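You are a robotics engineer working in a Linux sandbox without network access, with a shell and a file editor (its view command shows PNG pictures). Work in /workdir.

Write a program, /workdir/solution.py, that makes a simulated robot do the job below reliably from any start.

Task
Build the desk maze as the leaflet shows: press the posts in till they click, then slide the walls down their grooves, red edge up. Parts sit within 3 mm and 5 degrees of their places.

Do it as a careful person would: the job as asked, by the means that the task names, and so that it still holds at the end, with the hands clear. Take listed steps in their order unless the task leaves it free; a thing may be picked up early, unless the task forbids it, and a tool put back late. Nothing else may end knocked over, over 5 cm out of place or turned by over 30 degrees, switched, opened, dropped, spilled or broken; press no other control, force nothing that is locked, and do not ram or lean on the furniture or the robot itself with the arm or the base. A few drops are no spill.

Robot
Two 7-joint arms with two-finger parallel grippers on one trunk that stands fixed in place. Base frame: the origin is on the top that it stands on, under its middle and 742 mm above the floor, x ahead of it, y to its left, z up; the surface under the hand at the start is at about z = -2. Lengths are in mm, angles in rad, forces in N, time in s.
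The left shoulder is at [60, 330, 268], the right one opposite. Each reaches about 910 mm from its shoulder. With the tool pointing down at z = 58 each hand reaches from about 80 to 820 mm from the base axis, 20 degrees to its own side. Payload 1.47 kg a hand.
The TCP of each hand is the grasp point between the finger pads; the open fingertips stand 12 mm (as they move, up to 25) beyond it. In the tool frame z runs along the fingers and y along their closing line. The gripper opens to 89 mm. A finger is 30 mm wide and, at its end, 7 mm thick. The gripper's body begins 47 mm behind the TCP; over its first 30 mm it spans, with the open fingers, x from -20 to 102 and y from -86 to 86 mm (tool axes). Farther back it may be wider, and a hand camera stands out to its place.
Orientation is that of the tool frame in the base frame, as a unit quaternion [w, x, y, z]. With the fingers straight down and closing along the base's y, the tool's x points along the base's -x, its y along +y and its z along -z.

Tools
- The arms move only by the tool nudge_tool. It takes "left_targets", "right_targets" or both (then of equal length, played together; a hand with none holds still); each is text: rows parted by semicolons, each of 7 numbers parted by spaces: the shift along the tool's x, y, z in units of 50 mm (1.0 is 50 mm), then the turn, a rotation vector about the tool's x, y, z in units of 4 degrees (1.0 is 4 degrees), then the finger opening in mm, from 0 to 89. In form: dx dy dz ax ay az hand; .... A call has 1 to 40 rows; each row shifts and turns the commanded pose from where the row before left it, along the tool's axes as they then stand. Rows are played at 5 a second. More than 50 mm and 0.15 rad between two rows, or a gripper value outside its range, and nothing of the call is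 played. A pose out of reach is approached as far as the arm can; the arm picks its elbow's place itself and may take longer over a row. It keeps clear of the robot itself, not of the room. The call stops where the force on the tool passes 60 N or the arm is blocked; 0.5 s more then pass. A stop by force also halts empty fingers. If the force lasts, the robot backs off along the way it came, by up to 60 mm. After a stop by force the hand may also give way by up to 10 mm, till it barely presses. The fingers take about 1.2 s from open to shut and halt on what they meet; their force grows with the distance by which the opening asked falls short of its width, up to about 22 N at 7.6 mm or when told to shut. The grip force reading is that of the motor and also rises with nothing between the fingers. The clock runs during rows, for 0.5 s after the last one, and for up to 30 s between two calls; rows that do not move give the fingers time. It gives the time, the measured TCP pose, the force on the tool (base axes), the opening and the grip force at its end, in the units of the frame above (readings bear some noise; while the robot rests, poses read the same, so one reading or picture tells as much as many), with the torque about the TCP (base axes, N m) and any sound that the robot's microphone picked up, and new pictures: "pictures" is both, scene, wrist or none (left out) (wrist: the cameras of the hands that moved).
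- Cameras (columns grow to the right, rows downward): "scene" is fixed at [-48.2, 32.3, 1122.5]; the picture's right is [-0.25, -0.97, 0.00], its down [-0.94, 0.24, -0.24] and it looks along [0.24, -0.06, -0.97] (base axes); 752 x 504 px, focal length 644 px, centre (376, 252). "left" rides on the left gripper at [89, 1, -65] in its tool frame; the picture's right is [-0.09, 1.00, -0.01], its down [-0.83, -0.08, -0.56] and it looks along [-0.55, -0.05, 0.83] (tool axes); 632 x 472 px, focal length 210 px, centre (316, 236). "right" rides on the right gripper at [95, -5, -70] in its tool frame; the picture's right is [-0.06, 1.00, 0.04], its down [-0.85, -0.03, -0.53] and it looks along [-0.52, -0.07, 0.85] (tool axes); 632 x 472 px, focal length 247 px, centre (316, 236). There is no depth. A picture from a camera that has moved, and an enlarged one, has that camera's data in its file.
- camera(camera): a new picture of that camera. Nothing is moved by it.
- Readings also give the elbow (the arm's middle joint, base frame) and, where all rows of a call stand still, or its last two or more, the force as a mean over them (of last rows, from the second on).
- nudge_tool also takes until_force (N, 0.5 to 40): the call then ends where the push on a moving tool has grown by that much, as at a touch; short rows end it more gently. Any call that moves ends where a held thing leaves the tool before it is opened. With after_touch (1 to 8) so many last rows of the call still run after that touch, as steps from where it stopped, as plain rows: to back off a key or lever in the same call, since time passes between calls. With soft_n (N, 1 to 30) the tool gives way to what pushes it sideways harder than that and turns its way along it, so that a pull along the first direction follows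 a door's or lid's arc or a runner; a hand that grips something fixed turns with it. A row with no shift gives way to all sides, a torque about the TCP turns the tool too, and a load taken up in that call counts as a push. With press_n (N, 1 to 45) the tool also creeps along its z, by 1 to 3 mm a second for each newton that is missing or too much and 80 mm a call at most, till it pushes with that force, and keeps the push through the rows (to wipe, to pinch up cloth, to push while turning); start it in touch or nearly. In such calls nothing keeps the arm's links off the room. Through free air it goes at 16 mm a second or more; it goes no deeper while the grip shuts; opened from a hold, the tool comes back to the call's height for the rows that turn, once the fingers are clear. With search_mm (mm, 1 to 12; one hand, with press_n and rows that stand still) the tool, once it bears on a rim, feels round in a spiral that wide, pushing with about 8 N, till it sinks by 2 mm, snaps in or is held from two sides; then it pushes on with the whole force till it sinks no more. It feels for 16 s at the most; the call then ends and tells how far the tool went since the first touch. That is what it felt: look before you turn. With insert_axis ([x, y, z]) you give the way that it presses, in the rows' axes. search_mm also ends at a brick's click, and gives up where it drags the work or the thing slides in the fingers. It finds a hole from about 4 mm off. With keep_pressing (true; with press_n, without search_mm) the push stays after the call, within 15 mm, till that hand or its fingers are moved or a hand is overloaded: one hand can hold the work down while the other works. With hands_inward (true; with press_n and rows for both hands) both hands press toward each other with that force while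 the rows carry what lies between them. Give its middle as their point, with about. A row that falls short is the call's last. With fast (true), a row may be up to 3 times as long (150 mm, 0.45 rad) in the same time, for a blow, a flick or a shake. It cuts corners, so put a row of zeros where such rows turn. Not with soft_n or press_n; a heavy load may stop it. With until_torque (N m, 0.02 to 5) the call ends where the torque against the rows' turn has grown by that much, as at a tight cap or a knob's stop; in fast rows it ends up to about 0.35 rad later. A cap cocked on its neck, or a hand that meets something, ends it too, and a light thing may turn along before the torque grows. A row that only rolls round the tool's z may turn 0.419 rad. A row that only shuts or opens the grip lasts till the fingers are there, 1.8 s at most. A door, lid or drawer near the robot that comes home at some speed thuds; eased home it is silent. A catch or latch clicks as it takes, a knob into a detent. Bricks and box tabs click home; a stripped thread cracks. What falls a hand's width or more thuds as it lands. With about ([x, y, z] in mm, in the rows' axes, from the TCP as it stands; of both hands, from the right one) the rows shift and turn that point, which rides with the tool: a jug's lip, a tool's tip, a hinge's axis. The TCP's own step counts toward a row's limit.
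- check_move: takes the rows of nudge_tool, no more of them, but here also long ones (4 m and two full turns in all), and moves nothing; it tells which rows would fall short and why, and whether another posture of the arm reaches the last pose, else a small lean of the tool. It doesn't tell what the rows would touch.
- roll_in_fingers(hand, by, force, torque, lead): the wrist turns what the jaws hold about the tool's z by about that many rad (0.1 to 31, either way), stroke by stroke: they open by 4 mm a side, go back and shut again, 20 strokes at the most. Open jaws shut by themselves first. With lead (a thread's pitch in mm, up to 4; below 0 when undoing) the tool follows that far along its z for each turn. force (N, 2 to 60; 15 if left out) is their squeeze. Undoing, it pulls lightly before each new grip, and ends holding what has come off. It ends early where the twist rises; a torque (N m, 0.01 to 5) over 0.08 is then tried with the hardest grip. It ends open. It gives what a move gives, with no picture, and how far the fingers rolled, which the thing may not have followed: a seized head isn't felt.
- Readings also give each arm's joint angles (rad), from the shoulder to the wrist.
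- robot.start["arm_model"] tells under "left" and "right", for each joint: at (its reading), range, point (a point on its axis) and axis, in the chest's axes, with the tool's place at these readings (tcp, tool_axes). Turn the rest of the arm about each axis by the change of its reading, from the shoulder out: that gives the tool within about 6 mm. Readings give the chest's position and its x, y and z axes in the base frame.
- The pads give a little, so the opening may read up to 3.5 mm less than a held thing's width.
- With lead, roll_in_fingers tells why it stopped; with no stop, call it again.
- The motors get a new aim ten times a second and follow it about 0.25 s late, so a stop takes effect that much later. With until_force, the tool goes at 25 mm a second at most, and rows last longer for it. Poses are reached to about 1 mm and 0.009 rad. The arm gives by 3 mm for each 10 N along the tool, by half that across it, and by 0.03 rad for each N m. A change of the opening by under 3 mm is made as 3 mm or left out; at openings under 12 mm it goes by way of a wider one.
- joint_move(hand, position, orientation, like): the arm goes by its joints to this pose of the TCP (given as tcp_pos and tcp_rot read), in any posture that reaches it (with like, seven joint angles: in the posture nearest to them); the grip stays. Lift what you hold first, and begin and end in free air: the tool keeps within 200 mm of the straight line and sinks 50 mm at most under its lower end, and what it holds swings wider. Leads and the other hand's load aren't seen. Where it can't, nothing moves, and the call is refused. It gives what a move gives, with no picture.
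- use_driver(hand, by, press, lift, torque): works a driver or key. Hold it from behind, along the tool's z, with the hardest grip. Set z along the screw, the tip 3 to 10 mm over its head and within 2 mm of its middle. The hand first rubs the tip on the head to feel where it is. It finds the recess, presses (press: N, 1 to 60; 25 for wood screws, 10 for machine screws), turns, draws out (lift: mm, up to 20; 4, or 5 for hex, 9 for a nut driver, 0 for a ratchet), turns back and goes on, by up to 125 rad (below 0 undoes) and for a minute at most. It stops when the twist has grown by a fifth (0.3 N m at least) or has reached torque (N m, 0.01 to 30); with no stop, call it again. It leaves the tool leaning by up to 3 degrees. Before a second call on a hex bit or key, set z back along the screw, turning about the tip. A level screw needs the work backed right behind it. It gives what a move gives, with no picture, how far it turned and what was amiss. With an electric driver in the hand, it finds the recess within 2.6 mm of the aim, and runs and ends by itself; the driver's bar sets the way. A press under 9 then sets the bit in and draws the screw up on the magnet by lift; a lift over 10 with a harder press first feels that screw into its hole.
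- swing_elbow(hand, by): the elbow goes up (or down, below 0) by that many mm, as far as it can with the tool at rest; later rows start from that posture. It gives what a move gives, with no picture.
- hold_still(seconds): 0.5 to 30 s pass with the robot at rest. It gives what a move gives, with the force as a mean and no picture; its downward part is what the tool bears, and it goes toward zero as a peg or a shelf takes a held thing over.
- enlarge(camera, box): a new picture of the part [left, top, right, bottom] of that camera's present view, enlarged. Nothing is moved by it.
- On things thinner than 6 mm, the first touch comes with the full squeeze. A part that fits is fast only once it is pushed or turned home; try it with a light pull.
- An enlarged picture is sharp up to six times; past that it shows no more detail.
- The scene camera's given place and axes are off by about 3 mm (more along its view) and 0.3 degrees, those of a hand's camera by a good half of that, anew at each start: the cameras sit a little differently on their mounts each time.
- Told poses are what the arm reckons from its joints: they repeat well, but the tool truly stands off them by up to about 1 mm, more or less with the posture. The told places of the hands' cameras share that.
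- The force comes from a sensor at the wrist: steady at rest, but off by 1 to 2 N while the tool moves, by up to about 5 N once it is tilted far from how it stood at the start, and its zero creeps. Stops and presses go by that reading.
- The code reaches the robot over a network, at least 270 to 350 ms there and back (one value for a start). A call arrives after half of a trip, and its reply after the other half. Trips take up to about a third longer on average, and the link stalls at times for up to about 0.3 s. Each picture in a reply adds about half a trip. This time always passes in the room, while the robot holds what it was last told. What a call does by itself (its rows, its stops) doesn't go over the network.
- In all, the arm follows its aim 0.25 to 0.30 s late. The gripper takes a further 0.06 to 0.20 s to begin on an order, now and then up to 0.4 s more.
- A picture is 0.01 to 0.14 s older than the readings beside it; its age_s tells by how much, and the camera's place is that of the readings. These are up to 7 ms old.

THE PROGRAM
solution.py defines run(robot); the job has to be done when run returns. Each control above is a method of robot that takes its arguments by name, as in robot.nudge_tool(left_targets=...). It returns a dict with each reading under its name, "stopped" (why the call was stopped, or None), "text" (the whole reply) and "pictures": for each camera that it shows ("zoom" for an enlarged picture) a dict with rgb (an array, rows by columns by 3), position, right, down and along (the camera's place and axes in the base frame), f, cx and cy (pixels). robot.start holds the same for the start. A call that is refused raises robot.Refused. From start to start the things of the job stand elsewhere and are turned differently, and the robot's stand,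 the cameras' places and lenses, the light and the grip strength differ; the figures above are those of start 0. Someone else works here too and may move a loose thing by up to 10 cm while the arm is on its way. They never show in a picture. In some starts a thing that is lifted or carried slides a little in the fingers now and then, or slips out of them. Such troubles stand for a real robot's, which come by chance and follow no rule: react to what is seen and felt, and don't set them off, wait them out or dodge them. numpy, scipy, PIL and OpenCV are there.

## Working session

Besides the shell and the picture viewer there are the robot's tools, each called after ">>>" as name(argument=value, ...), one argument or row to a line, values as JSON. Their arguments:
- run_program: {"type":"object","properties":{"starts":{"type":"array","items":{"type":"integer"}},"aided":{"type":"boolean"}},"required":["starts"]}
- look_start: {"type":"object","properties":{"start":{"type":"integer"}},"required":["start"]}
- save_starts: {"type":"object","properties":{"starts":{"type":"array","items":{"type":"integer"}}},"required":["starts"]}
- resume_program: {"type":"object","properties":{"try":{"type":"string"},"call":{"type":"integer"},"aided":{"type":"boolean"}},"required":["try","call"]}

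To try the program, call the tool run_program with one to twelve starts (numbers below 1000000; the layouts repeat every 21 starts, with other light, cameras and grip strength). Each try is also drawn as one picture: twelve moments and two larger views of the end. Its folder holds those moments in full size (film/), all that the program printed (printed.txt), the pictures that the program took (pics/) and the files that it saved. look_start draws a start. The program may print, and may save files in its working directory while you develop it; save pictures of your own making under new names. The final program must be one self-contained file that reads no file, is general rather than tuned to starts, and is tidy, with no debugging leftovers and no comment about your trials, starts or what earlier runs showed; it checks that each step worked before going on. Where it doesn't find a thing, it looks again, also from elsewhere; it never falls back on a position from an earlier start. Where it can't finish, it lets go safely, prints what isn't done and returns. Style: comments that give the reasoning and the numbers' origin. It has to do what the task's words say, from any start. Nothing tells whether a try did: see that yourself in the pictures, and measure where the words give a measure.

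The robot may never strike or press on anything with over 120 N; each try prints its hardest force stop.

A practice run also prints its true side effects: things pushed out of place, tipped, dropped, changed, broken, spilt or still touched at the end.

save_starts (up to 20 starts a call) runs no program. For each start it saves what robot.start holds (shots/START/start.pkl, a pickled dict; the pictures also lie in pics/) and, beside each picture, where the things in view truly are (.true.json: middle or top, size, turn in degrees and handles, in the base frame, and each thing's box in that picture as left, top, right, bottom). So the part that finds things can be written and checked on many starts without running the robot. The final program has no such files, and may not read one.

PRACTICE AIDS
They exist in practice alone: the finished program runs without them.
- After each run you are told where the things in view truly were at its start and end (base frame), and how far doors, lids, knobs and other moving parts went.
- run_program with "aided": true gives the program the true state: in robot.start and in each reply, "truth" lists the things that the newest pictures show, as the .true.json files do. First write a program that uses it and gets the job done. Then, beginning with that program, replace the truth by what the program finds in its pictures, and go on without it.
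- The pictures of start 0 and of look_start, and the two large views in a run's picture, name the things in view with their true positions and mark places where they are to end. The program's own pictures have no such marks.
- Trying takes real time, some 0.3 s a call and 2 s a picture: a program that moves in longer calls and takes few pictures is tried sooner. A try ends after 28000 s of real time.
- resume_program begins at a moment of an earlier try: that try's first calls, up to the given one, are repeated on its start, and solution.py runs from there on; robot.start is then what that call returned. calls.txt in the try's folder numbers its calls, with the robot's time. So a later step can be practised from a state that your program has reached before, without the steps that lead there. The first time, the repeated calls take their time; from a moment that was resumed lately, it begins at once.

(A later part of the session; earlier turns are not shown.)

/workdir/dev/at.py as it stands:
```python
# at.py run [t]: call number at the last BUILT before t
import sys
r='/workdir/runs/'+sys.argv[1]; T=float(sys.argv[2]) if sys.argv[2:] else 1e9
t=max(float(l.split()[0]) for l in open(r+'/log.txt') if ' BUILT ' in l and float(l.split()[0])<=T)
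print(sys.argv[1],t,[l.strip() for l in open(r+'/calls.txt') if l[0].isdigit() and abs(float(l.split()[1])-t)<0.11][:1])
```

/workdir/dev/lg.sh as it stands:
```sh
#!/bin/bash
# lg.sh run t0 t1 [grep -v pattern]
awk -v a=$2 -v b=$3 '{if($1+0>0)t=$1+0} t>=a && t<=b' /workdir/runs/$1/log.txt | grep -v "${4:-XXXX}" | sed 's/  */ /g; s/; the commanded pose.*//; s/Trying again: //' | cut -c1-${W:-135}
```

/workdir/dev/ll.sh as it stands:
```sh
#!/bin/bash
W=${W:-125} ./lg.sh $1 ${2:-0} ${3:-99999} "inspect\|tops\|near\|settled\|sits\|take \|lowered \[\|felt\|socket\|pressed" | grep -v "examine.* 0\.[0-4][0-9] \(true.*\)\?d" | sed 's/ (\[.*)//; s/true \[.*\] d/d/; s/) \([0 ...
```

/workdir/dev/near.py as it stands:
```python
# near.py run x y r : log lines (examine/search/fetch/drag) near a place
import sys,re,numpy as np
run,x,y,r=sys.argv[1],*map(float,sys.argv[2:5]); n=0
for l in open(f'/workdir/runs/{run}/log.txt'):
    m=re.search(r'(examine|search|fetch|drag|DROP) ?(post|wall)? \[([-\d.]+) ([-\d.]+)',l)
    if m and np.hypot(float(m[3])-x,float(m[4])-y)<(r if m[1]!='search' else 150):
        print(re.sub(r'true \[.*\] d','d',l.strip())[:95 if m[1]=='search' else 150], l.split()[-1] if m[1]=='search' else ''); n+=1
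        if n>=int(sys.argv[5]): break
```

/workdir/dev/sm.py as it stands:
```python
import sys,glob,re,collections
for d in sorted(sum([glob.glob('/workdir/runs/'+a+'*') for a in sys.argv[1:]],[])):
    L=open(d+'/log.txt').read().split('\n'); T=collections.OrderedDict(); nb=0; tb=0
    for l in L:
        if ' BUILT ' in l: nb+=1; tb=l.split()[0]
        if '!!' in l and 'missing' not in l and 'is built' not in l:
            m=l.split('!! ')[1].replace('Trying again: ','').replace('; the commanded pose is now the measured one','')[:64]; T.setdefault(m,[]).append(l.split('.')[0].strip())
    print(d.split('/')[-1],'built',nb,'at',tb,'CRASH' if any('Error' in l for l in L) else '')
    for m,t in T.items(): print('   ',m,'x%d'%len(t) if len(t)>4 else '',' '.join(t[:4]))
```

>>> run_program(
  starts=[100,101,102,103,104,105,106,107,108,109,110],
)

```text
start 100: the program ran to its end; ended at 1273 s after 730 calls; force stops 0; side effects: none; picture: runs/028_start100/film.png
truly, at the start (base frame, mm): short wall middle [198.0, 411.0, 14.0], turned -28.0 degrees; short wall middle [169.0, 85.0, 14.0], turned 90.0 degrees; short wall middle [345.0, 397.0, 14.0], turned 18.0 degrees; short wall middle [304.0, -200.0, 14.0], turned -93.0 degrees; short wall middle [103.0, 502.0, 14.0], turned -46.0 degrees; short wall middle [378.0, -123.0, 14.0], turned -130.0 degrees; short wall middle [405.0, 326.0, 14.0], turned 146.0 degrees; short wall middle [456.0, -109.0, 14.0], turned 136.0 degrees; short wall middle [248.0, 527.0, 14.0], turned -173.0 degrees; short wall middle [467.0, 326.0, 14.0], turned -100.0 degrees; short wall middle [546.0, -342.0, 14.0], turned -175.0 degrees; grooved post middle [264.0, 358.0, 2.0], turned -76.0 degrees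; grooved post middle [561.0, 506.0, 2.0], turned 79.0 degrees; grooved post middle [469.0, 540.0, 2.0], turned -76.0 degrees; grooved post middle [532.0, 368.0, 2.0], turned -15.0 degrees; grooved post middle [539.0, -190.0, 2.0], turned 16.0 degrees
truly, at the end (base frame, mm): short wall middle [268.0, -3.0, 29.0], turned -87.0 degrees; short wall middle [307.0, 138.0, 29.0], turned -177.0 degrees; short wall middle [449.0, 98.0, 29.0], turned -87.0 degrees; short wall middle [445.0, 191.0, 29.0], turned -87.0 degrees; short wall middle [263.0, 89.0, 29.0], turned -87.0 degrees; short wall middle [303.0, 230.0, 29.0], turned -177.0 degrees; short wall middle [396.0, 235.0, 29.0], turned -177.0 degrees; short wall middle [259.0, 182.0, 29.0], turned -88.0 degrees; short wall middle [317.0, -48.0, 29.0], turned -177.0 degrees; short wall middle [409.0, -43.0, 29.0], turned -177.0 degrees; grooved post middle [358.0, 47.0, 25.0], turned -177.0 degrees; grooved post middle [447.0, 144.0, 25.0], turned -177.0 degrees; grooved post middle [354.0, 140.0, 25.0], turned -177.0 degrees; grooved post middle [350.0, 233.0, 25.0], turned -177.0 degrees; grooved post middle [266.0, 43.0, 25.0], turned -177.0 degrees; post rack middle [316.0, 482.0, 3.0], turned -82.0 degrees
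The maze is built.

start 101: the program ran to its end; ended at 1107 s after 414 calls; force stops 0; side effects: none; picture: runs/028_start101/film.png
truly, at the start (base frame, mm): short wall middle [634.0, 306.0, 9.0], turned 59.0 degrees; short wall middle [179.0, -289.0, 9.0], turned -122.0 degrees; short wall middle [209.0, 296.0, 9.0], turned -97.0 degrees; short wall middle [256.0, -324.0, 9.0], turned 70.0 degrees; short wall middle [374.0, 141.0, 9.0], turned -51.0 degrees; short wall middle [105.0, -159.0, 9.0], turned 165.0 degrees; short wall middle [148.0, 200.0, 9.0], turned 138.0 degrees; short wall middle [310.0, -288.0, 9.0], turned -93.0 degrees; short wall middle [380.0, 405.0, 9.0], turned 49.0 degrees; short wall middle [430.0, -289.0, 9.0], turned -90.0 degrees; short wall middle [580.0, 341.0, 9.0], turned 69.0 degrees; short wall middle [501.0, -331.0, 9.0], turned -11.0 degrees; grooved post middle [469.0, 144.0, -2.0], turned -10.0 degrees; grooved post middle [298.0, 147.0, -2.0], turned 31.0 degrees; grooved post middle [524.0, 173.0, -2.0], turned 141.0 degrees; grooved post middle [271.0, 291.0, -2.0], turned 49.0 degrees
truly, at the end (base frame, mm): short wall middle [634.0, 306.0, 9.0], turned 59.0 degrees; short wall middle [179.0, -289.0, 9.0], turned -122.0 degrees; short wall middle [209.0, 296.0, 9.0], turned -97.0 degrees; short wall middle [256.0, -324.0, 9.0], turned 70.0 degrees; short wall middle [374.0, 141.0, 9.0], turned -51.0 degrees; short wall middle [105.0, -159.0, 9.0], turned 165.0 degrees; short wall middle [148.0, 200.0, 9.0], turned 138.0 degrees; short wall middle [310.0, -288.0, 9.0], turned -93.0 degrees; short wall middle [380.0, 405.0, 9.0], turned 49.0 degrees; short wall middle [430.0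, -289.0, 9.0], turned -90.0 degrees; short wall middle [580.0, 341.0, 9.0], turned 69.0 degrees; short wall middle [501.0, -331.0, 9.0], turned -11.0 degrees; grooved post middle [333.0, -107.0, 21.0], turned 170.0 degrees; grooved post middle [244.0, -92.0, 21.0], turned 170.0 degrees; grooved post middle [317.0, -197.0, 21.0], turned 170.0 degrees; grooved post middle [438.0, -34.0, 21.0], turned 170.0 degrees
Not finished: the post at (2, 2) would not go in.
Posts missing: [(2, 2)]
Walls missing: [((1, 0), (1, 1)), ((2, 1), (2, 2)), ((0, 2), (1, 2)), ((1, 2), (2, 2)), ((2, 2), (3, 2)), ((0, 0), (0, 1)), ((3, 0), (3, 1)), ((0, 1), (0, 2)), ((3, 1), (3, 2)), ((0, 0), (1, 0)), ((1, 0), (2, 0)), ((2, 0), (3, 0))]

start 102: the program ran to its end; ended at 2381 s after 806 calls; force stops 0; side effects: none; picture: runs/028_start102/film.png
truly, at the start (base frame, mm): short wall middle [133.0, 176.0, 12.0], turned 91.0 degrees; short wall middle [379.0, -428.0, 12.0], turned -53.0 degrees; short wall middle [470.0, 517.0, 12.0], turned 82.0 degrees; short wall middle [576.0, -258.0, 12.0], turned 65.0 degrees; short wall middle [236.0, 329.0, 12.0], turned 131.0 degrees; short wall middle [93.0, -169.0, 12.0], turned -105.0 degrees; short wall middle [354.0, 310.0, 12.0], turned -106.0 degrees; short wall middle [177.0, -398.0, 12.0], turned 8.0 degrees; short wall middle [422.0, 308.0, 12.0], turned -108.0 degrees; short wall middle [271.0, -240.0, 12.0], turned 23.0 degrees; short wall middle [586.0, 382.0, 12.0], turned -68.0 degrees; short wall middle [587.0, -355.0, 12.0], turned -111.0 degrees; grooved post middle [587.0, 261.0, 1.0], turned 88.0 degrees; grooved post middle [522.0, 110.0, -1.0], turned -42.0 degrees; grooved post middle [222.0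, 230.0, -1.0], turned 44.0 degrees; grooved post middle [503.0, 421.0, -1.0], turned -73.0 degrees
truly, at the end (base frame, mm): short wall middle [133.0, 176.0, 12.0], turned 91.0 degrees; short wall middle [379.0, -428.0, 12.0], turned -53.0 degrees; short wall middle [470.0, 517.0, 12.0], turned 82.0 degrees; short wall middle [576.0, -258.0, 12.0], turned 65.0 degrees; short wall middle [236.0, 329.0, 12.0], turned 131.0 degrees; short wall middle [93.0, -169.0, 12.0], turned -105.0 degrees; short wall middle [354.0, 310.0, 12.0], turned -106.0 degrees; short wall middle [177.0, -398.0, 12.0], turned 8.0 degrees; short wall middle [422.0, 308.0, 12.0], turned -108.0 degrees; short wall middle [271.0, -240.0, 12.0], turned 23.0 degrees; short wall middle [586.0, 382.0, 12.0], turned -68.0 degrees; short wall middle [587.0, -355.0, 12.0], turned -111.0 degrees; grooved post middle [587.0, 261.0, 1.0], turned 88.0 degrees; grooved post middle [363.0, -113.0, 24.0], turned 179.0 degrees; grooved post middle [365.0, -14.0, 24.0], turned 179.0 degrees; grooved post middle [267.0, -12.0, 24.0], turned 179.0 degrees
Not finished: the post at (2, 2) would not go in.
Posts missing: [(2, 2)]
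Walls missing: [((1, 0), (1, 1)), ((2, 1), (2, 2)), ((0, 2), (1, 2)), ((1, 2), (2, 2)), ((2, 2), (3, 2)), ((0, 0), (0, 1)), ((3, 0), (3, 1)), ((0, 1), (0, 2)), ((3, 1), (3, 2)), ((0, 0), (1, 0)), ((1, 0), (2, 0)), ((2, 0), (3, 0))]

start 103: the program ran to its end; ended at 628 s after 306 calls; force stops 0; side effects: dm post is still touched; picture: runs/028_start103/film.png
truly, at the start (base frame, mm): short wall middle [228.0, 292.0, 12.0], turned -162.0 degrees; short wall middle [463.0, -183.0, 12.0], turned 123.0 degrees; short wall middle [333.0, -178.0, 12.0], turned 137.0 degrees; short wall middle [446.0, 296.0, 12.0], turned -79.0 degrees; short wall middle [117.0, -55.0, 12.0], turned 112.0 degrees; short wall middle [113.0, 462.0, 12.0], turned -180.0 degrees; short wall middle [379.0, -442.0, 12.0], turned 34.0 degrees; short wall middle [308.0, 313.0, 12.0], turned -113.0 degrees; short wall middle [227.0, -250.0, 12.0], turned 77.0 degrees; short wall middle [479.0, 393.0, 12.0], turned 84.0 degrees; short wall middle [515.0, -397.0, 12.0], turned -29.0 degrees; grooved post middle [214.0, 361.0, -1.0], turned -178.0 degrees; grooved post middle [373.0, 467.0, 3.0], turned 89.0 degrees; grooved post middle [387.0, 375.0, -1.0], turned 4.0 degrees; grooved post middle [401.0, 276.0, -1.0], turned 21.0 degrees; grooved post middle [158.0, -45.0, -1.0], turned 144.0 degrees
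truly, at the end (base frame, mm): short wall middle [228.0, 292.0, 12.0], turned -162.0 degrees; short wall middle [463.0, -183.0, 12.0], turned 123.0 degrees; short wall middle [102.0, 150.0, 12.0], turned -23.0 degrees; short wall middle [333.0, -178.0, 12.0], turned 137.0 degrees; short wall middle [446.0, 296.0, 12.0], turned -79.0 degrees; short wall middle [117.0, -55.0, 12.0], turned 112.0 degrees; short wall middle [113.0, 462.0, 12.0], turned -180.0 degrees; short wall middle [379.0, -442.0, 12.0], turned 34.0 degrees; short wall middle [308.0, 313.0, 12.0], turned -113.0 degrees; short wall middle [227.0, -250.0, 12.0], turned 77.0 degrees; short wall middle [515.0, -397.0, 12.0], turned -29.0 degrees; grooved post middle [283.0, 353.0, -1.0], turned -180.0 degrees; grooved post middle [223.0, -4.0, 25.0], turned -174.0 degrees; grooved post middle [170.0, -269.0, 109.0], turned 147.0 degrees; grooved post middle [213.0, 99.0, 25.0], turned -174.0 degrees; grooved post middle [305.0, 213.0, 25.0], turned -174.0 degrees
Not finished: the post at (3, 1) would not go in.
Posts missing: [(3, 1), (1, 2), (2, 2)]
Walls missing: [((1, 0), (1, 1)), ((2, 1), (2, 2)), ((0, 2), (1, 2)), ((1, 2), (2, 2)), ((2, 2), (3, 2)), ((0, 0), (0, 1)), ((3, 0), (3, 1)), ((0, 1), (0, 2)), ((3, 1), (3, 2)), ((0, 0), (1, 0)), ((1, 0), (2, 0)), ((2, 0), (3, 0))]
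The right hand stays where it is: there is no free spot on the table

start 104: the program ran to its end; ended at 1428 s after 752 calls; force stops 0; side effects: none; picture: runs/028_start104/film.png
truly, at the start (base frame, mm): short wall middle [307.0, -463.0, 12.0], turned 3.0 degrees; short wall middle [434.0, 359.0, 12.0], turned -9.0 degrees; short wall middle [476.0, -426.0, 12.0], turned -64.0 degrees; short wall middle [207.0, 325.0, 12.0], turned -61.0 degrees; short wall middle [180.0, -54.0, 12.0], turned -68.0 degrees; short wall middle [55.0, 190.0, 12.0], turned 97.0 degrees; short wall middle [112.0, -127.0, 12.0], turned -166.0 degrees; short wall middle [344.0, 279.0, 12.0], turned 176.0 degrees; short wall middle [196.0, -363.0, 12.0], turned 130.0 degrees; short wall middle [135.0, 117.0, 12.0], turned 150.0 degrees; short wall middle [452.0, -192.0, 12.0], turned -28.0 degrees; grooved post middle [464.0, 185.0, 0.0], turned -174.0 degrees; grooved post middle [325.0, 414.0, 3.0], turned -97.0 degrees; grooved post middle [376.0, 470.0, 0.0], turned 96.0 degrees; grooved post middle [437.0, 304.0, 0.0], turned 22.0 degrees; grooved post middle [489.0, -129.0, 0.0], turned 176.0 degrees
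truly, at the end (base frame, mm): short wall middle [242.0, 28.0, 27.0], turned -82.0 degrees; short wall middle [282.0, 82.0, 27.0], turned -172.0 degrees; short wall middle [429.0, 54.0, 27.0], turned -82.0 degrees; short wall middle [308.0, -105.0, 27.0], turned 8.0 degrees; short wall middle [230.0, 122.0, 27.0], turned 98.0 degrees; short wall middle [415.0, 147.0, 27.0], turned -82.0 degrees; short wall middle [255.0, -65.0, 27.0], turned -82.0 degrees; short wall middle [363.0, 187.0, 27.0], turned -172.0 degrees; short wall middle [388.0, 1.0, 27.0], turned -172.0 degrees; short wall middle [401.0, -92.0, 27.0], turned 8.0 degrees; short wall middle [441.0, -38.0, 27.0], turned 98.0 degrees; short wall middle [270.0, 174.0, 27.0], turned 8.0 degrees; grooved post middle [354.0, -98.0, 23.0], turned -172.0 degrees; grooved post middle [422.0, 101.0, 23.0], turned -174.0 degrees; grooved post middle [435.0, 8.0, 23.0], turned 98.0 degrees; grooved post middle [249.0, -18.0, 23.0], turned -172.0 degrees
The maze is built.

start 105: the program ran to its end; ended at 1403 s after 783 calls; force stops 0; side effects: none; picture: runs/028_start105/film.png
truly, at the start (base frame, mm): short wall middle [401.0, 175.0, 16.0], turned -1.0 degrees; short wall middle [120.0, -32.0, 16.0], turned 46.0 degrees; short wall middle [533.0, 434.0, 16.0], turned 20.0 degrees; short wall middle [211.0, -300.0, 16.0], turned -18.0 degrees; short wall middle [422.0, 217.0, 16.0], turned 5.0 degrees; short wall middle [74.0, -150.0, 16.0], turned -98.0 degrees; short wall middle [550.0, 283.0, 16.0], turned -73.0 degrees; short wall middle [429.0, -271.0, 16.0], turned -122.0 degrees; short wall middle [409.0, 438.0, 16.0], turned 78.0 degrees; short wall middle [374.0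, -456.0, 16.0], turned 165.0 degrees; short wall middle [402.0, 297.0, 16.0], turned 14.0 degrees; short wall middle [467.0, -287.0, 16.0], turned 76.0 degrees; grooved post middle [178.0, 147.0, 4.0], turned 173.0 degrees; grooved post middle [277.0, 262.0, 4.0], turned 139.0 degrees; grooved post middle [193.0, 271.0, 4.0], turned 45.0 degrees; grooved post middle [171.0, 324.0, 4.0], turned -22.0 degrees
truly, at the end (base frame, mm): short wall middle [440.0, -118.0, 32.0], turned -89.0 degrees; short wall middle [246.0, -122.0, 32.0], turned 91.0 degrees; short wall middle [387.0, 123.0, 32.0], turned 1.0 degrees; short wall middle [242.0, 72.0, 32.0], turned -89.0 degrees; short wall middle [290.0, 121.0, 32.0], turned 1.0 degrees; short wall middle [244.0, -25.0, 32.0], turned -89.0 degrees; short wall middle [393.0, -168.0, 32.0], turned -179.0 degrees; short wall middle [438.0, -21.0, 32.0], turned -89.0 degrees; short wall middle [437.0, 75.0, 32.0], turned 91.0 degrees; short wall middle [292.0, 25.0, 32.0], turned -179.0 degrees; short wall middle [391.0, -71.0, 32.0], turned 1.0 degrees; short wall middle [295.0, -170.0, 32.0], turned -179.0 degrees; grooved post middle [339.0, 122.0, 28.0], turned -179.0 degrees; grooved post middle [244.0, 23.0, 28.0], turned -179.0 degrees; grooved post middle [342.0, -72.0, 28.0], turned -89.0 degrees; grooved post middle [344.0, -169.0, 28.0], turned -179.0 degrees
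A post has slipped out of the right hand.
The maze is built.

start 106: the program ran to its end; ended at 1484 s after 814 calls; force stops 0; side effects: none; picture: runs/028_start106/film.png
truly, at the start (base frame, mm): short wall middle [123.0, 42.0, 12.0], turned -128.0 degrees; short wall middle [215.0, -253.0, 12.0], turned -108.0 degrees; short wall middle [210.0, 258.0, 12.0], turned 1.0 degrees; short wall middle [165.0, -66.0, 12.0], turned -94.0 degrees; short wall middle [223.0, 499.0, 12.0], turned -54.0 degrees; short wall middle [417.0, -490.0, 12.0], turned 136.0 degrees; short wall middle [583.0, 263.0, 12.0], turned -5.0 degrees; short wall middle [416.0, -282.0, 12.0], turned -100.0 degrees; short wall middle [413.0, 269.0, 12.0], turned -151.0 degrees; short wall middle [499.0, -298.0, 12.0], turned -167.0 degrees; short wall middle [183.0, 194.0, 12.0], turned -157.0 degrees; grooved post middle [376.0, 183.0, 1.0], turned -177.0 degrees; grooved post middle [539.0, 400.0, 1.0], turned 161.0 degrees; grooved post middle [357.0, 438.0, 1.0], turned 93.0 degrees; grooved post middle [330.0, 307.0, 1.0], turned -90.0 degrees; grooved post middle [383.0, -251.0, 1.0], turned -139.0 degrees
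truly, at the end (base frame, mm): 
A post has slipped out of the right hand.
A wall has slipped out of the left hand.
The maze is built.

start 107: the program ran to its end; ended at 1369 s after 736 calls; force stops 0; side effects: none; picture: runs/028_start107/film.png
truly, at the start (base frame, mm): short wall middle [429.0, 532.0, 12.0], turned 76.0 degrees; short wall middle [158.0, 103.0, 12.0], turned -100.0 degrees; short wall middle [134.0, 253.0, 12.0], turned -91.0 degrees; short wall middle [187.0, -38.0, 12.0], turned 57.0 degrees; short wall middle [333.0, 326.0, 12.0], turned -31.0 degrees; short wall middle [341.0, -209.0, 12.0], turned 45.0 degrees; short wall middle [434.0, 340.0, 12.0], turned 103.0 degrees; short wall middle [396.0, -423.0, 12.0], turned 22.0 degrees; short wall middle [84.0, -119.0, 12.0], turned -6.0 degrees; short wall middle [522.0, 384.0, 12.0], turned 82.0 degrees; short wall middle [418.0, -197.0, 12.0], turned -99.0 degrees; grooved post middle [217.0, 278.0, 0.0], turned -135.0 degrees; grooved post middle [385.0, 369.0, 0.0], turned -111.0 degrees; grooved post middle [124.0, 120.0, 0.0], turned 80.0 degrees; grooved post middle [498.0, 298.0, 0.0], turned -103.0 degrees; grooved post middle [554.0, -232.0, 0.0], turned 175.0 degrees
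truly, at the end (base frame, mm): short wall middle [404.0, 205.0, 28.0], turned 179.0 degrees; short wall middle [305.0, 109.0, 28.0], turned -1.0 degrees; short wall middle [254.0, -37.0, 28.0], turned -91.0 degrees; short wall middle [451.0, 57.0, 28.0], turned 89.0 degrees; short wall middle [401.0, 10.0, 28.0], turned -1.0 degrees; short wall middle [452.0, 155.0, 28.0], turned 89.0 degrees; short wall middle [307.0, 206.0, 28.0], turned -1.0 degrees; short wall middle [449.0, -39.0, 28.0], turned 89.0 degrees; short wall middle [256.0, 61.0, 28.0], turned -91.0 degrees; short wall middle [257.0, 158.0, 28.0], turned 89.0 degrees; short wall middle [400.0, -88.0, 28.0], turned -1.0 degrees; short wall middle [301.0, -86.0, 28.0], turned -1.0 degrees; grooved post middle [352.0, 11.0, 24.0], turned 89.0 degrees; grooved post middle [355.0, 205.0, 24.0], turned 179.0 degrees; grooved post middle [354.0, 108.0, 24.0], turned 178.0 degrees; grooved post middle [256.0, 110.0, 24.0], turned 179.0 degrees
The maze is built.

start 108: the program ran to its end; ended at 1328 s after 701 calls; force stops 0; side effects: none; picture: runs/028_start108/film.png
truly, at the start (base frame, mm): short wall middle [230.0, 395.0, 12.0], turned 28.0 degrees; short wall middle [160.0, -80.0, 12.0], turned 156.0 degrees; short wall middle [201.0, 238.0, 12.0], turned -118.0 degrees; short wall middle [177.0, 36.0, 12.0], turned -105.0 degrees; short wall middle [596.0, 299.0, 12.0], turned 128.0 degrees; short wall middle [306.0, -180.0, 12.0], turned 93.0 degrees; short wall middle [281.0, 463.0, 12.0], turned 139.0 degrees; short wall middle [181.0, -219.0, 12.0], turned 114.0 degrees; short wall middle [462.0, 251.0, 12.0], turned -108.0 degrees; short wall middle [359.0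, -422.0, 12.0], turned 173.0 degrees; short wall middle [279.0, 248.0, 12.0], turned 60.0 degrees; short wall middle [561.0, -236.0, 12.0], turned 31.0 degrees; grooved post middle [632.0, 461.0, 1.0], turned 104.0 degrees; grooved post middle [536.0, 367.0, 1.0], turned -109.0 degrees; grooved post middle [463.0, 484.0, 1.0], turned -62.0 degrees; grooved post middle [397.0, 287.0, 1.0], turned -165.0 degrees
truly, at the end (base frame, mm): short wall middle [394.0, -102.0, 27.0], turned -7.0 degrees; short wall middle [405.0, -13.0, 27.0], turned 173.0 degrees; short wall middle [279.0, 49.0, 27.0], turned -97.0 degrees; short wall middle [444.0, -63.0, 27.0], turned -97.0 degrees; short wall middle [428.0, 164.0, 27.0], turned -7.0 degrees; short wall middle [467.0, 114.0, 27.0], turned 83.0 degrees; short wall middle [329.0, 86.0, 27.0], turned -7.0 degrees; short wall middle [267.0, -40.0, 27.0], turned 82.0 degrees; short wall middle [306.0, -90.0, 27.0], turned 173.0 degrees; short wall middle [455.0, 26.0, 27.0], turned -98.0 degrees; short wall middle [340.0, 174.0, 27.0], turned 173.0 degrees; short wall middle [290.0, 137.0, 27.0], turned 83.0 degrees; grooved post middle [461.0, 70.0, 23.0], turned 173.0 degrees; grooved post middle [350.0, -95.0, 23.0], turned 172.0 degrees; grooved post middle [361.0, -7.0, 23.0], turned 173.0 degrees; grooved post middle [284.0, 92.0, 23.0], turned 173.0 degrees
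A post has slipped out of the right hand.
The maze is built.

start 109: the program ran to its end; ended at 1630 s after 1434 calls; force stops 0; side effects: dm wall is still touched; picture: runs/028_start109/film.png
truly, at the start (base frame, mm): short wall middle [573.0, 297.0, 19.0], turned -49.0 degrees; short wall middle [63.0, -115.0, 19.0], turned 61.0 degrees; short wall middle [554.0, 433.0, 19.0], turned 112.0 degrees; short wall middle [408.0, -296.0, 19.0], turned -8.0 degrees; short wall middle [454.0, 201.0, 19.0], turned 9.0 degrees; short wall middle [114.0, -257.0, 19.0], turned 168.0 degrees; short wall middle [358.0, 196.0, 19.0], turned -49.0 degrees; short wall middle [236.0, -321.0, 19.0], turned 155.0 degrees; short wall middle [226.0, 398.0, 19.0], turned 134.0 degrees; short wall middle [472.0, -20.0, 19.0], turned -95.0 degrees; short wall middle [71.0, 165.0, 19.0], turned -10.0 degrees; short wall middle [345.0, -527.0, 19.0], turned 128.0 degrees; grooved post middle [449.0, 244.0, 6.0], turned 25.0 degrees; grooved post middle [81.0, 55.0, 6.0], turned -47.0 degrees; grooved post middle [240.0, 269.0, 6.0], turned 45.0 degrees; grooved post middle [429.0, -390.0, 6.0], turned -108.0 degrees
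truly, at the end (base frame, mm): short wall middle [295.0, 122.0, 36.0], turned -9.0 degrees; short wall middle [348.0, -195.0, 36.0], turned -9.0 degrees; short wall middle [407.0, -153.0, 36.0], turned 81.0 degrees; short wall middle [439.0, 47.0, 36.0], turned 81.0 degrees; short wall middle [423.0, -52.0, 36.0], turned 81.0 degrees; short wall middle [340.0, -394.0, 124.0], turned 28.0 degrees; short wall middle [279.0, 22.0, 36.0], turned -9.0 degrees; short wall middle [247.0, -179.0, 36.0], turned 171.0 degrees; short wall middle [396.0, 106.0, 36.0], turned 171.0 degrees; short wall middle [237.0, 79.0, 36.0], turned 80.0 degrees; short wall middle [364.0, -94.0, 36.0], turned 171.0 degrees; grooved post middle [346.0, 114.0, 32.0], turned 171.0 degrees; grooved post middle [414.0, -103.0, 32.0], turned 171.0 degrees; grooved post middle [330.0, 14.0, 32.0], turned 171.0 degrees; grooved post middle [430.0, -3.0, 32.0], turned 171.0 degrees; grooved post middle [298.0, -187.0, 32.0], turned 171.0 degrees
Not finished: the wall at ((2, 0), (3, 0)) would not go in.
Posts missing: []
Walls missing: [((2, 0), (3, 0))]
The right hand stays where it is: the right arm finds no way

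start 110: the program ran to its end; ended at 1337 s after 723 calls; force stops 0; side effects: none; picture: runs/028_start110/film.png
truly, at the start (base frame, mm): short wall middle [372.0, 261.0, 11.0], turned -60.0 degrees; short wall middle [293.0, -239.0, 11.0], turned -53.0 degrees; short wall middle [450.0, 261.0, 11.0], turned -6.0 degrees; short wall middle [138.0, 39.0, 11.0], turned 35.0 degrees; short wall middle [59.0, 162.0, 11.0], turned -173.0 degrees; short wall middle [95.0, -96.0, 11.0], turned 164.0 degrees; short wall middle [583.0, 217.0, 11.0], turned 145.0 degrees; short wall middle [461.0, -340.0, 11.0], turned -136.0 degrees; short wall middle [429.0, 412.0, 11.0], turned 177.0 degrees; short wall middle [289.0, -508.0, 11.0], turned -25.0 degrees; short wall middle [234.0, 240.0, 11.0], turned -26.0 degrees; short wall middle [405.0, -245.0, 11.0], turned -47.0 degrees; grooved post middle [497.0, 181.0, 0.0], turned 41.0 degrees; grooved post middle [449.0, 211.0, 0.0], turned 101.0 degrees; grooved post middle [504.0, 121.0, 0.0], turned -63.0 degrees; grooved post middle [568.0, 348.0, 0.0], turned -64.0 degrees
truly, at the end (base frame, mm): short wall middle [287.0, 22.0, 26.0], turned -10.0 degrees; short wall middle [304.0, 111.0, 26.0], turned -10.0 degrees; short wall middle [344.0, -173.0, 26.0], turned -10.0 degrees; short wall middle [218.0, -104.0, 26.0], turned -100.0 degrees; short wall middle [393.0, 95.0, 26.0], turned 170.0 degrees; short wall middle [235.0, -15.0, 26.0], turned 80.0 degrees; short wall middle [255.0, -157.0, 26.0], turned -10.0 degrees; short wall middle [398.0, -136.0, 26.0], turned 80.0 degrees; short wall middle [360.0, -84.0, 26.0], turned -10.0 degrees; short wall middle [250.0, 75.0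, 26.0], turned -100.0 degrees; short wall middle [414.0, -47.0, 26.0], turned -100.0 degrees; grooved post middle [332.0, 14.0, 22.0], turned 169.0 degrees; grooved post middle [226.0, -59.0, 22.0], turned 170.0 degrees; grooved post middle [316.0, -76.0, 22.0], turned 169.0 degrees; grooved post middle [348.0, 103.0, 22.0], turned 169.0 degrees; grooved post middle [300.0, -165.0, 22.0], turned 170.0 degrees
The maze is built.
```

```bash
cd /workdir/dev; python sm.py 028
```

```text
028_start100 built 20 at 1268.2 
    the fingers have missed the post  455
    there is no post where one was seen  464
028_start101 built 7 at 571.0 
    a post lies where no hand gets at it x49 581 592 603 613
    the right arm finds no way  1094
    Not finished: the post at (2, 2) would not go in.  1094
028_start102 built 7 at 726.7 
    there is no post where one was seen  400 879 1270 1407
    the left arm finds no way  636 636
    no post is to be found  1204 1739 2044 2366
    Not finished: the post at (2, 2) would not go in.  2366
028_start103 built 5 at 448.4 
    the fingers have missed the post  476
    there is no free spot on the table x48 513 515 518 520
    Not finished: the post at (3, 1) would not go in.  623
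    The right hand stays where it is: there is no free spot on the t  625
028_start104 built 20 at 1422.8 
028_start105 built 20 at 1398.4 
    there is no post where one was seen  251 422 785 803
    the left arm finds no way  412 820
    stopped in row 2 (right hand): the held thing left the tool  502
    A post has slipped out of the right hand.  503
028_start106 built 20 at 1479.0 
    stopped (right hand): the held thing left the tool  149
    A post has slipped out of the right hand.  151
    there is no post where one was seen  445 671
    the fingers came down on something  645
    the left arm finds no way  655 655
    the right arm finds no way  655
    stopped in row 4 (left hand): the held thing left the tool  1086
    A wall has slipped out of the left hand.  1088
028_start107 built 20 at 1362.9 
    the left arm finds no way  569 673 673 704
    the fingers have missed the wall  1285
028_start108 built 20 at 1322.3 
    stopped (right hand): the held thing left the tool  219
    A post has slipped out of the right hand.  220
    the left arm finds no way  1213
028_start109 built 19 at 1298.9 
    the left hand fell short  450
    the right arm finds no way x49 1334 1341 1345 1351
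    Not finished: the wall at ((2, 0), (3, 0)) would not go in.  1618
    The right hand stays where it is: the right arm finds no way  1623
028_start110 built 20 at 1331.9 
    the left arm finds no way  317 510 621 621
```

```bash
cd /workdir/dev; ./ll.sh 028_start101 570 595; echo; python near.py 028_start102 587 261 40 10; echo; W=170 ./lg.sh 028_start103 448 515; echo; W=170 ./lg.sh 028_start109 1298 1342; ./lg.sh 028_start109 1342 1400 | grep -v "no way" | head; python at.py 028_start109; awk '$2>1325 && $2<1342' ../runs/028_start109/calls.txt | cut -c1-200 | head -30
```

```text
 571.0 BUILT post (1,2) 
 581.5 examine post [43.1 -239.2 -1.70] [0.88 -0.75 0.02] [-1.00 -0.00 0.00] 0.83 d032
 581.5 !! a post lies where no hand gets at it
 592.2 examine post [42.6 -239.4 -1.73] [-0.57 -0.25 -0.03] [-1.00 0.00 0.00] 0.84 d033
 592.2 !! a post lies where no hand gets at it

817.2 search post [520.7 142.0 -6.53] 1 0 ([413.5 -55.7],[413.1 -82.5],[647.3 299.8],[585.6 268 d052
817.2 examine post [586.4 257.3 -0.36] [0.83 -11.4 -10.2] [-1.00 0.00 0.00] 0.78 d055 
879.3 examine post [586.5 257.4 -0.35] [-1.12 -5.27 0.02] [-1.00 0.00 0.00] 0.75 d065 
885.2 search post [587.6 262.6 -6.53] 1 0 ([616.1 401.4],[431.8 434.1],[589.7 275.1]) d066 d066
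885.2 examine post [585.1 258.1 -0.37] [-4.60 -17.0 -10.3] [-1.00 0.00 -0.00] 0.67 d069 
971.6 search post [520.7 142.0 -6.53] 1 0 ([412.1 -55.5],[396.4 -23.8],[584.8 270.3]) d082 d082
1001.0 examine post [586.6 257.9 -0.36] [-1.06 -2.83 0.01] [-1.00 0.00 -0.00] 0.70 d089 
1363.2 search post [520.7 142.0 -6.53] 1 0 ([388.9 191.5],[413.6 -55.2],[586.2 267.7]) d153 d153
1407.3 examine post [586.6 257.5 -0.35] [-0.96 -3.17 0.03] [-1.00 0.00 -0.00] 0.82 d161 
1416.0 search post [587.6 260.7 -6.53] 1 0 ([585.7 264.6],[482.2 159.8],[435.7 439.9],[640.4 31 d162

 448.4 sits [-0.22 -0.24 -0.32] 
 448.4 BUILT post (2,1) 
 448.4 fetch post [218.7 362.2 -0.15] left 6.41 (False,1,-0.26,0.00,0,6.00) 0 [-0.19 -0.79 -0.00 2.93 -0.00 1.26 -0.02] 
 459.8 examine post [218.5 362.4 -0.11] [3.98 2.24 0.04] [-1.00 0.00 -0.00] 0.79 d022
 459.8 take left 6.41 (False,1,-0.26,0.00,0,6.00) 0 
 474.8 gripped 0.53 0.00 12.99 [-0.46 0.05 0.14] 
 476.7 !! the fingers have missed the post
 479.1 fetch post [170.0 -270.6 -0.15] right 9.91 (True,1,-0.44,0.00,11,6.00) 0 [0.41 -0.79 -0.00 2.94 0.03 1.43 0.05] 
 489.9 examine post [173.9 -272.5 2.47] [5.96 0.17 2.62] [-0.99 -0.01 0.11] 0.76 d023
 489.9 take right 9.56 (True,0,-0.44,0.00,-11,6.00) 0 
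 511.1 gripped -0.59 48.10 47.63 [0.40 0.34 -0.68] 
 513.3 !! there is no free spot on the table

1298.9 sits 60 1.00 
1298.9 BUILT wall ((1,0),(2,0)) 
1298.9 fetch wall [114.2 -257.0 19.1] right 6.72 (False,0,-0.61,0.00,-42,6.00) 0 [0.13 -0.63 0.00 2.87 0.19 1.49 0.27] 
1308.4 examine wall [113.8 -258.3 19.1] [-1.14 0.33 -0.04] [-0.00 0.01 1.00] 0.79 d070
1308.4 take right 7.00 (False,0,-0.61,0.00,-42,6.00) 0 
1323.8 gripped -0.75 12.80 12.72 [-0.08 -0.00 -0.38] 
1325.7 set down [264.6 -501.2 40.4] 
1334.2 !! the right arm finds no way
1336.9 set down [264.6 -501.2 40.4] 
1341.3 !! the right arm finds no way
1345.3 set down [264.6 -501.2 40.4] 
1351.3 set down [264.6 -501.2 40.4] 
1357.3 set down [264.6 -501.2 40.4] 
1363.2 set down [264.6 -501.2 40.4] 
1369.1 set down [264.6 -501.2 40.4] 
1375.1 set down [264.6 -501.2 40.4] 
1381.0 set down [264.6 -501.2 40.4] 
1386.9 set down [264.6 -501.2 40.4] 
1392.8 set down [264.6 -501.2 40.4] 
1398.5 set down [264.6 -501.2 40.4] 
028_start109 1298.9 ['719 1298.9 s nudge_tool']
733 1325.7 s nudge_tool
734 1327.4 s joint_move
735 1329.1 s joint_move
736 1330.8 s joint_move
737 1332.5 s joint_move
738 1334.2 s joint_move
739 1336.9 s nudge_tool
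740 1338.4 s joint_move
741 1339.9 s joint_move
742 1341.3 s joint_move
```

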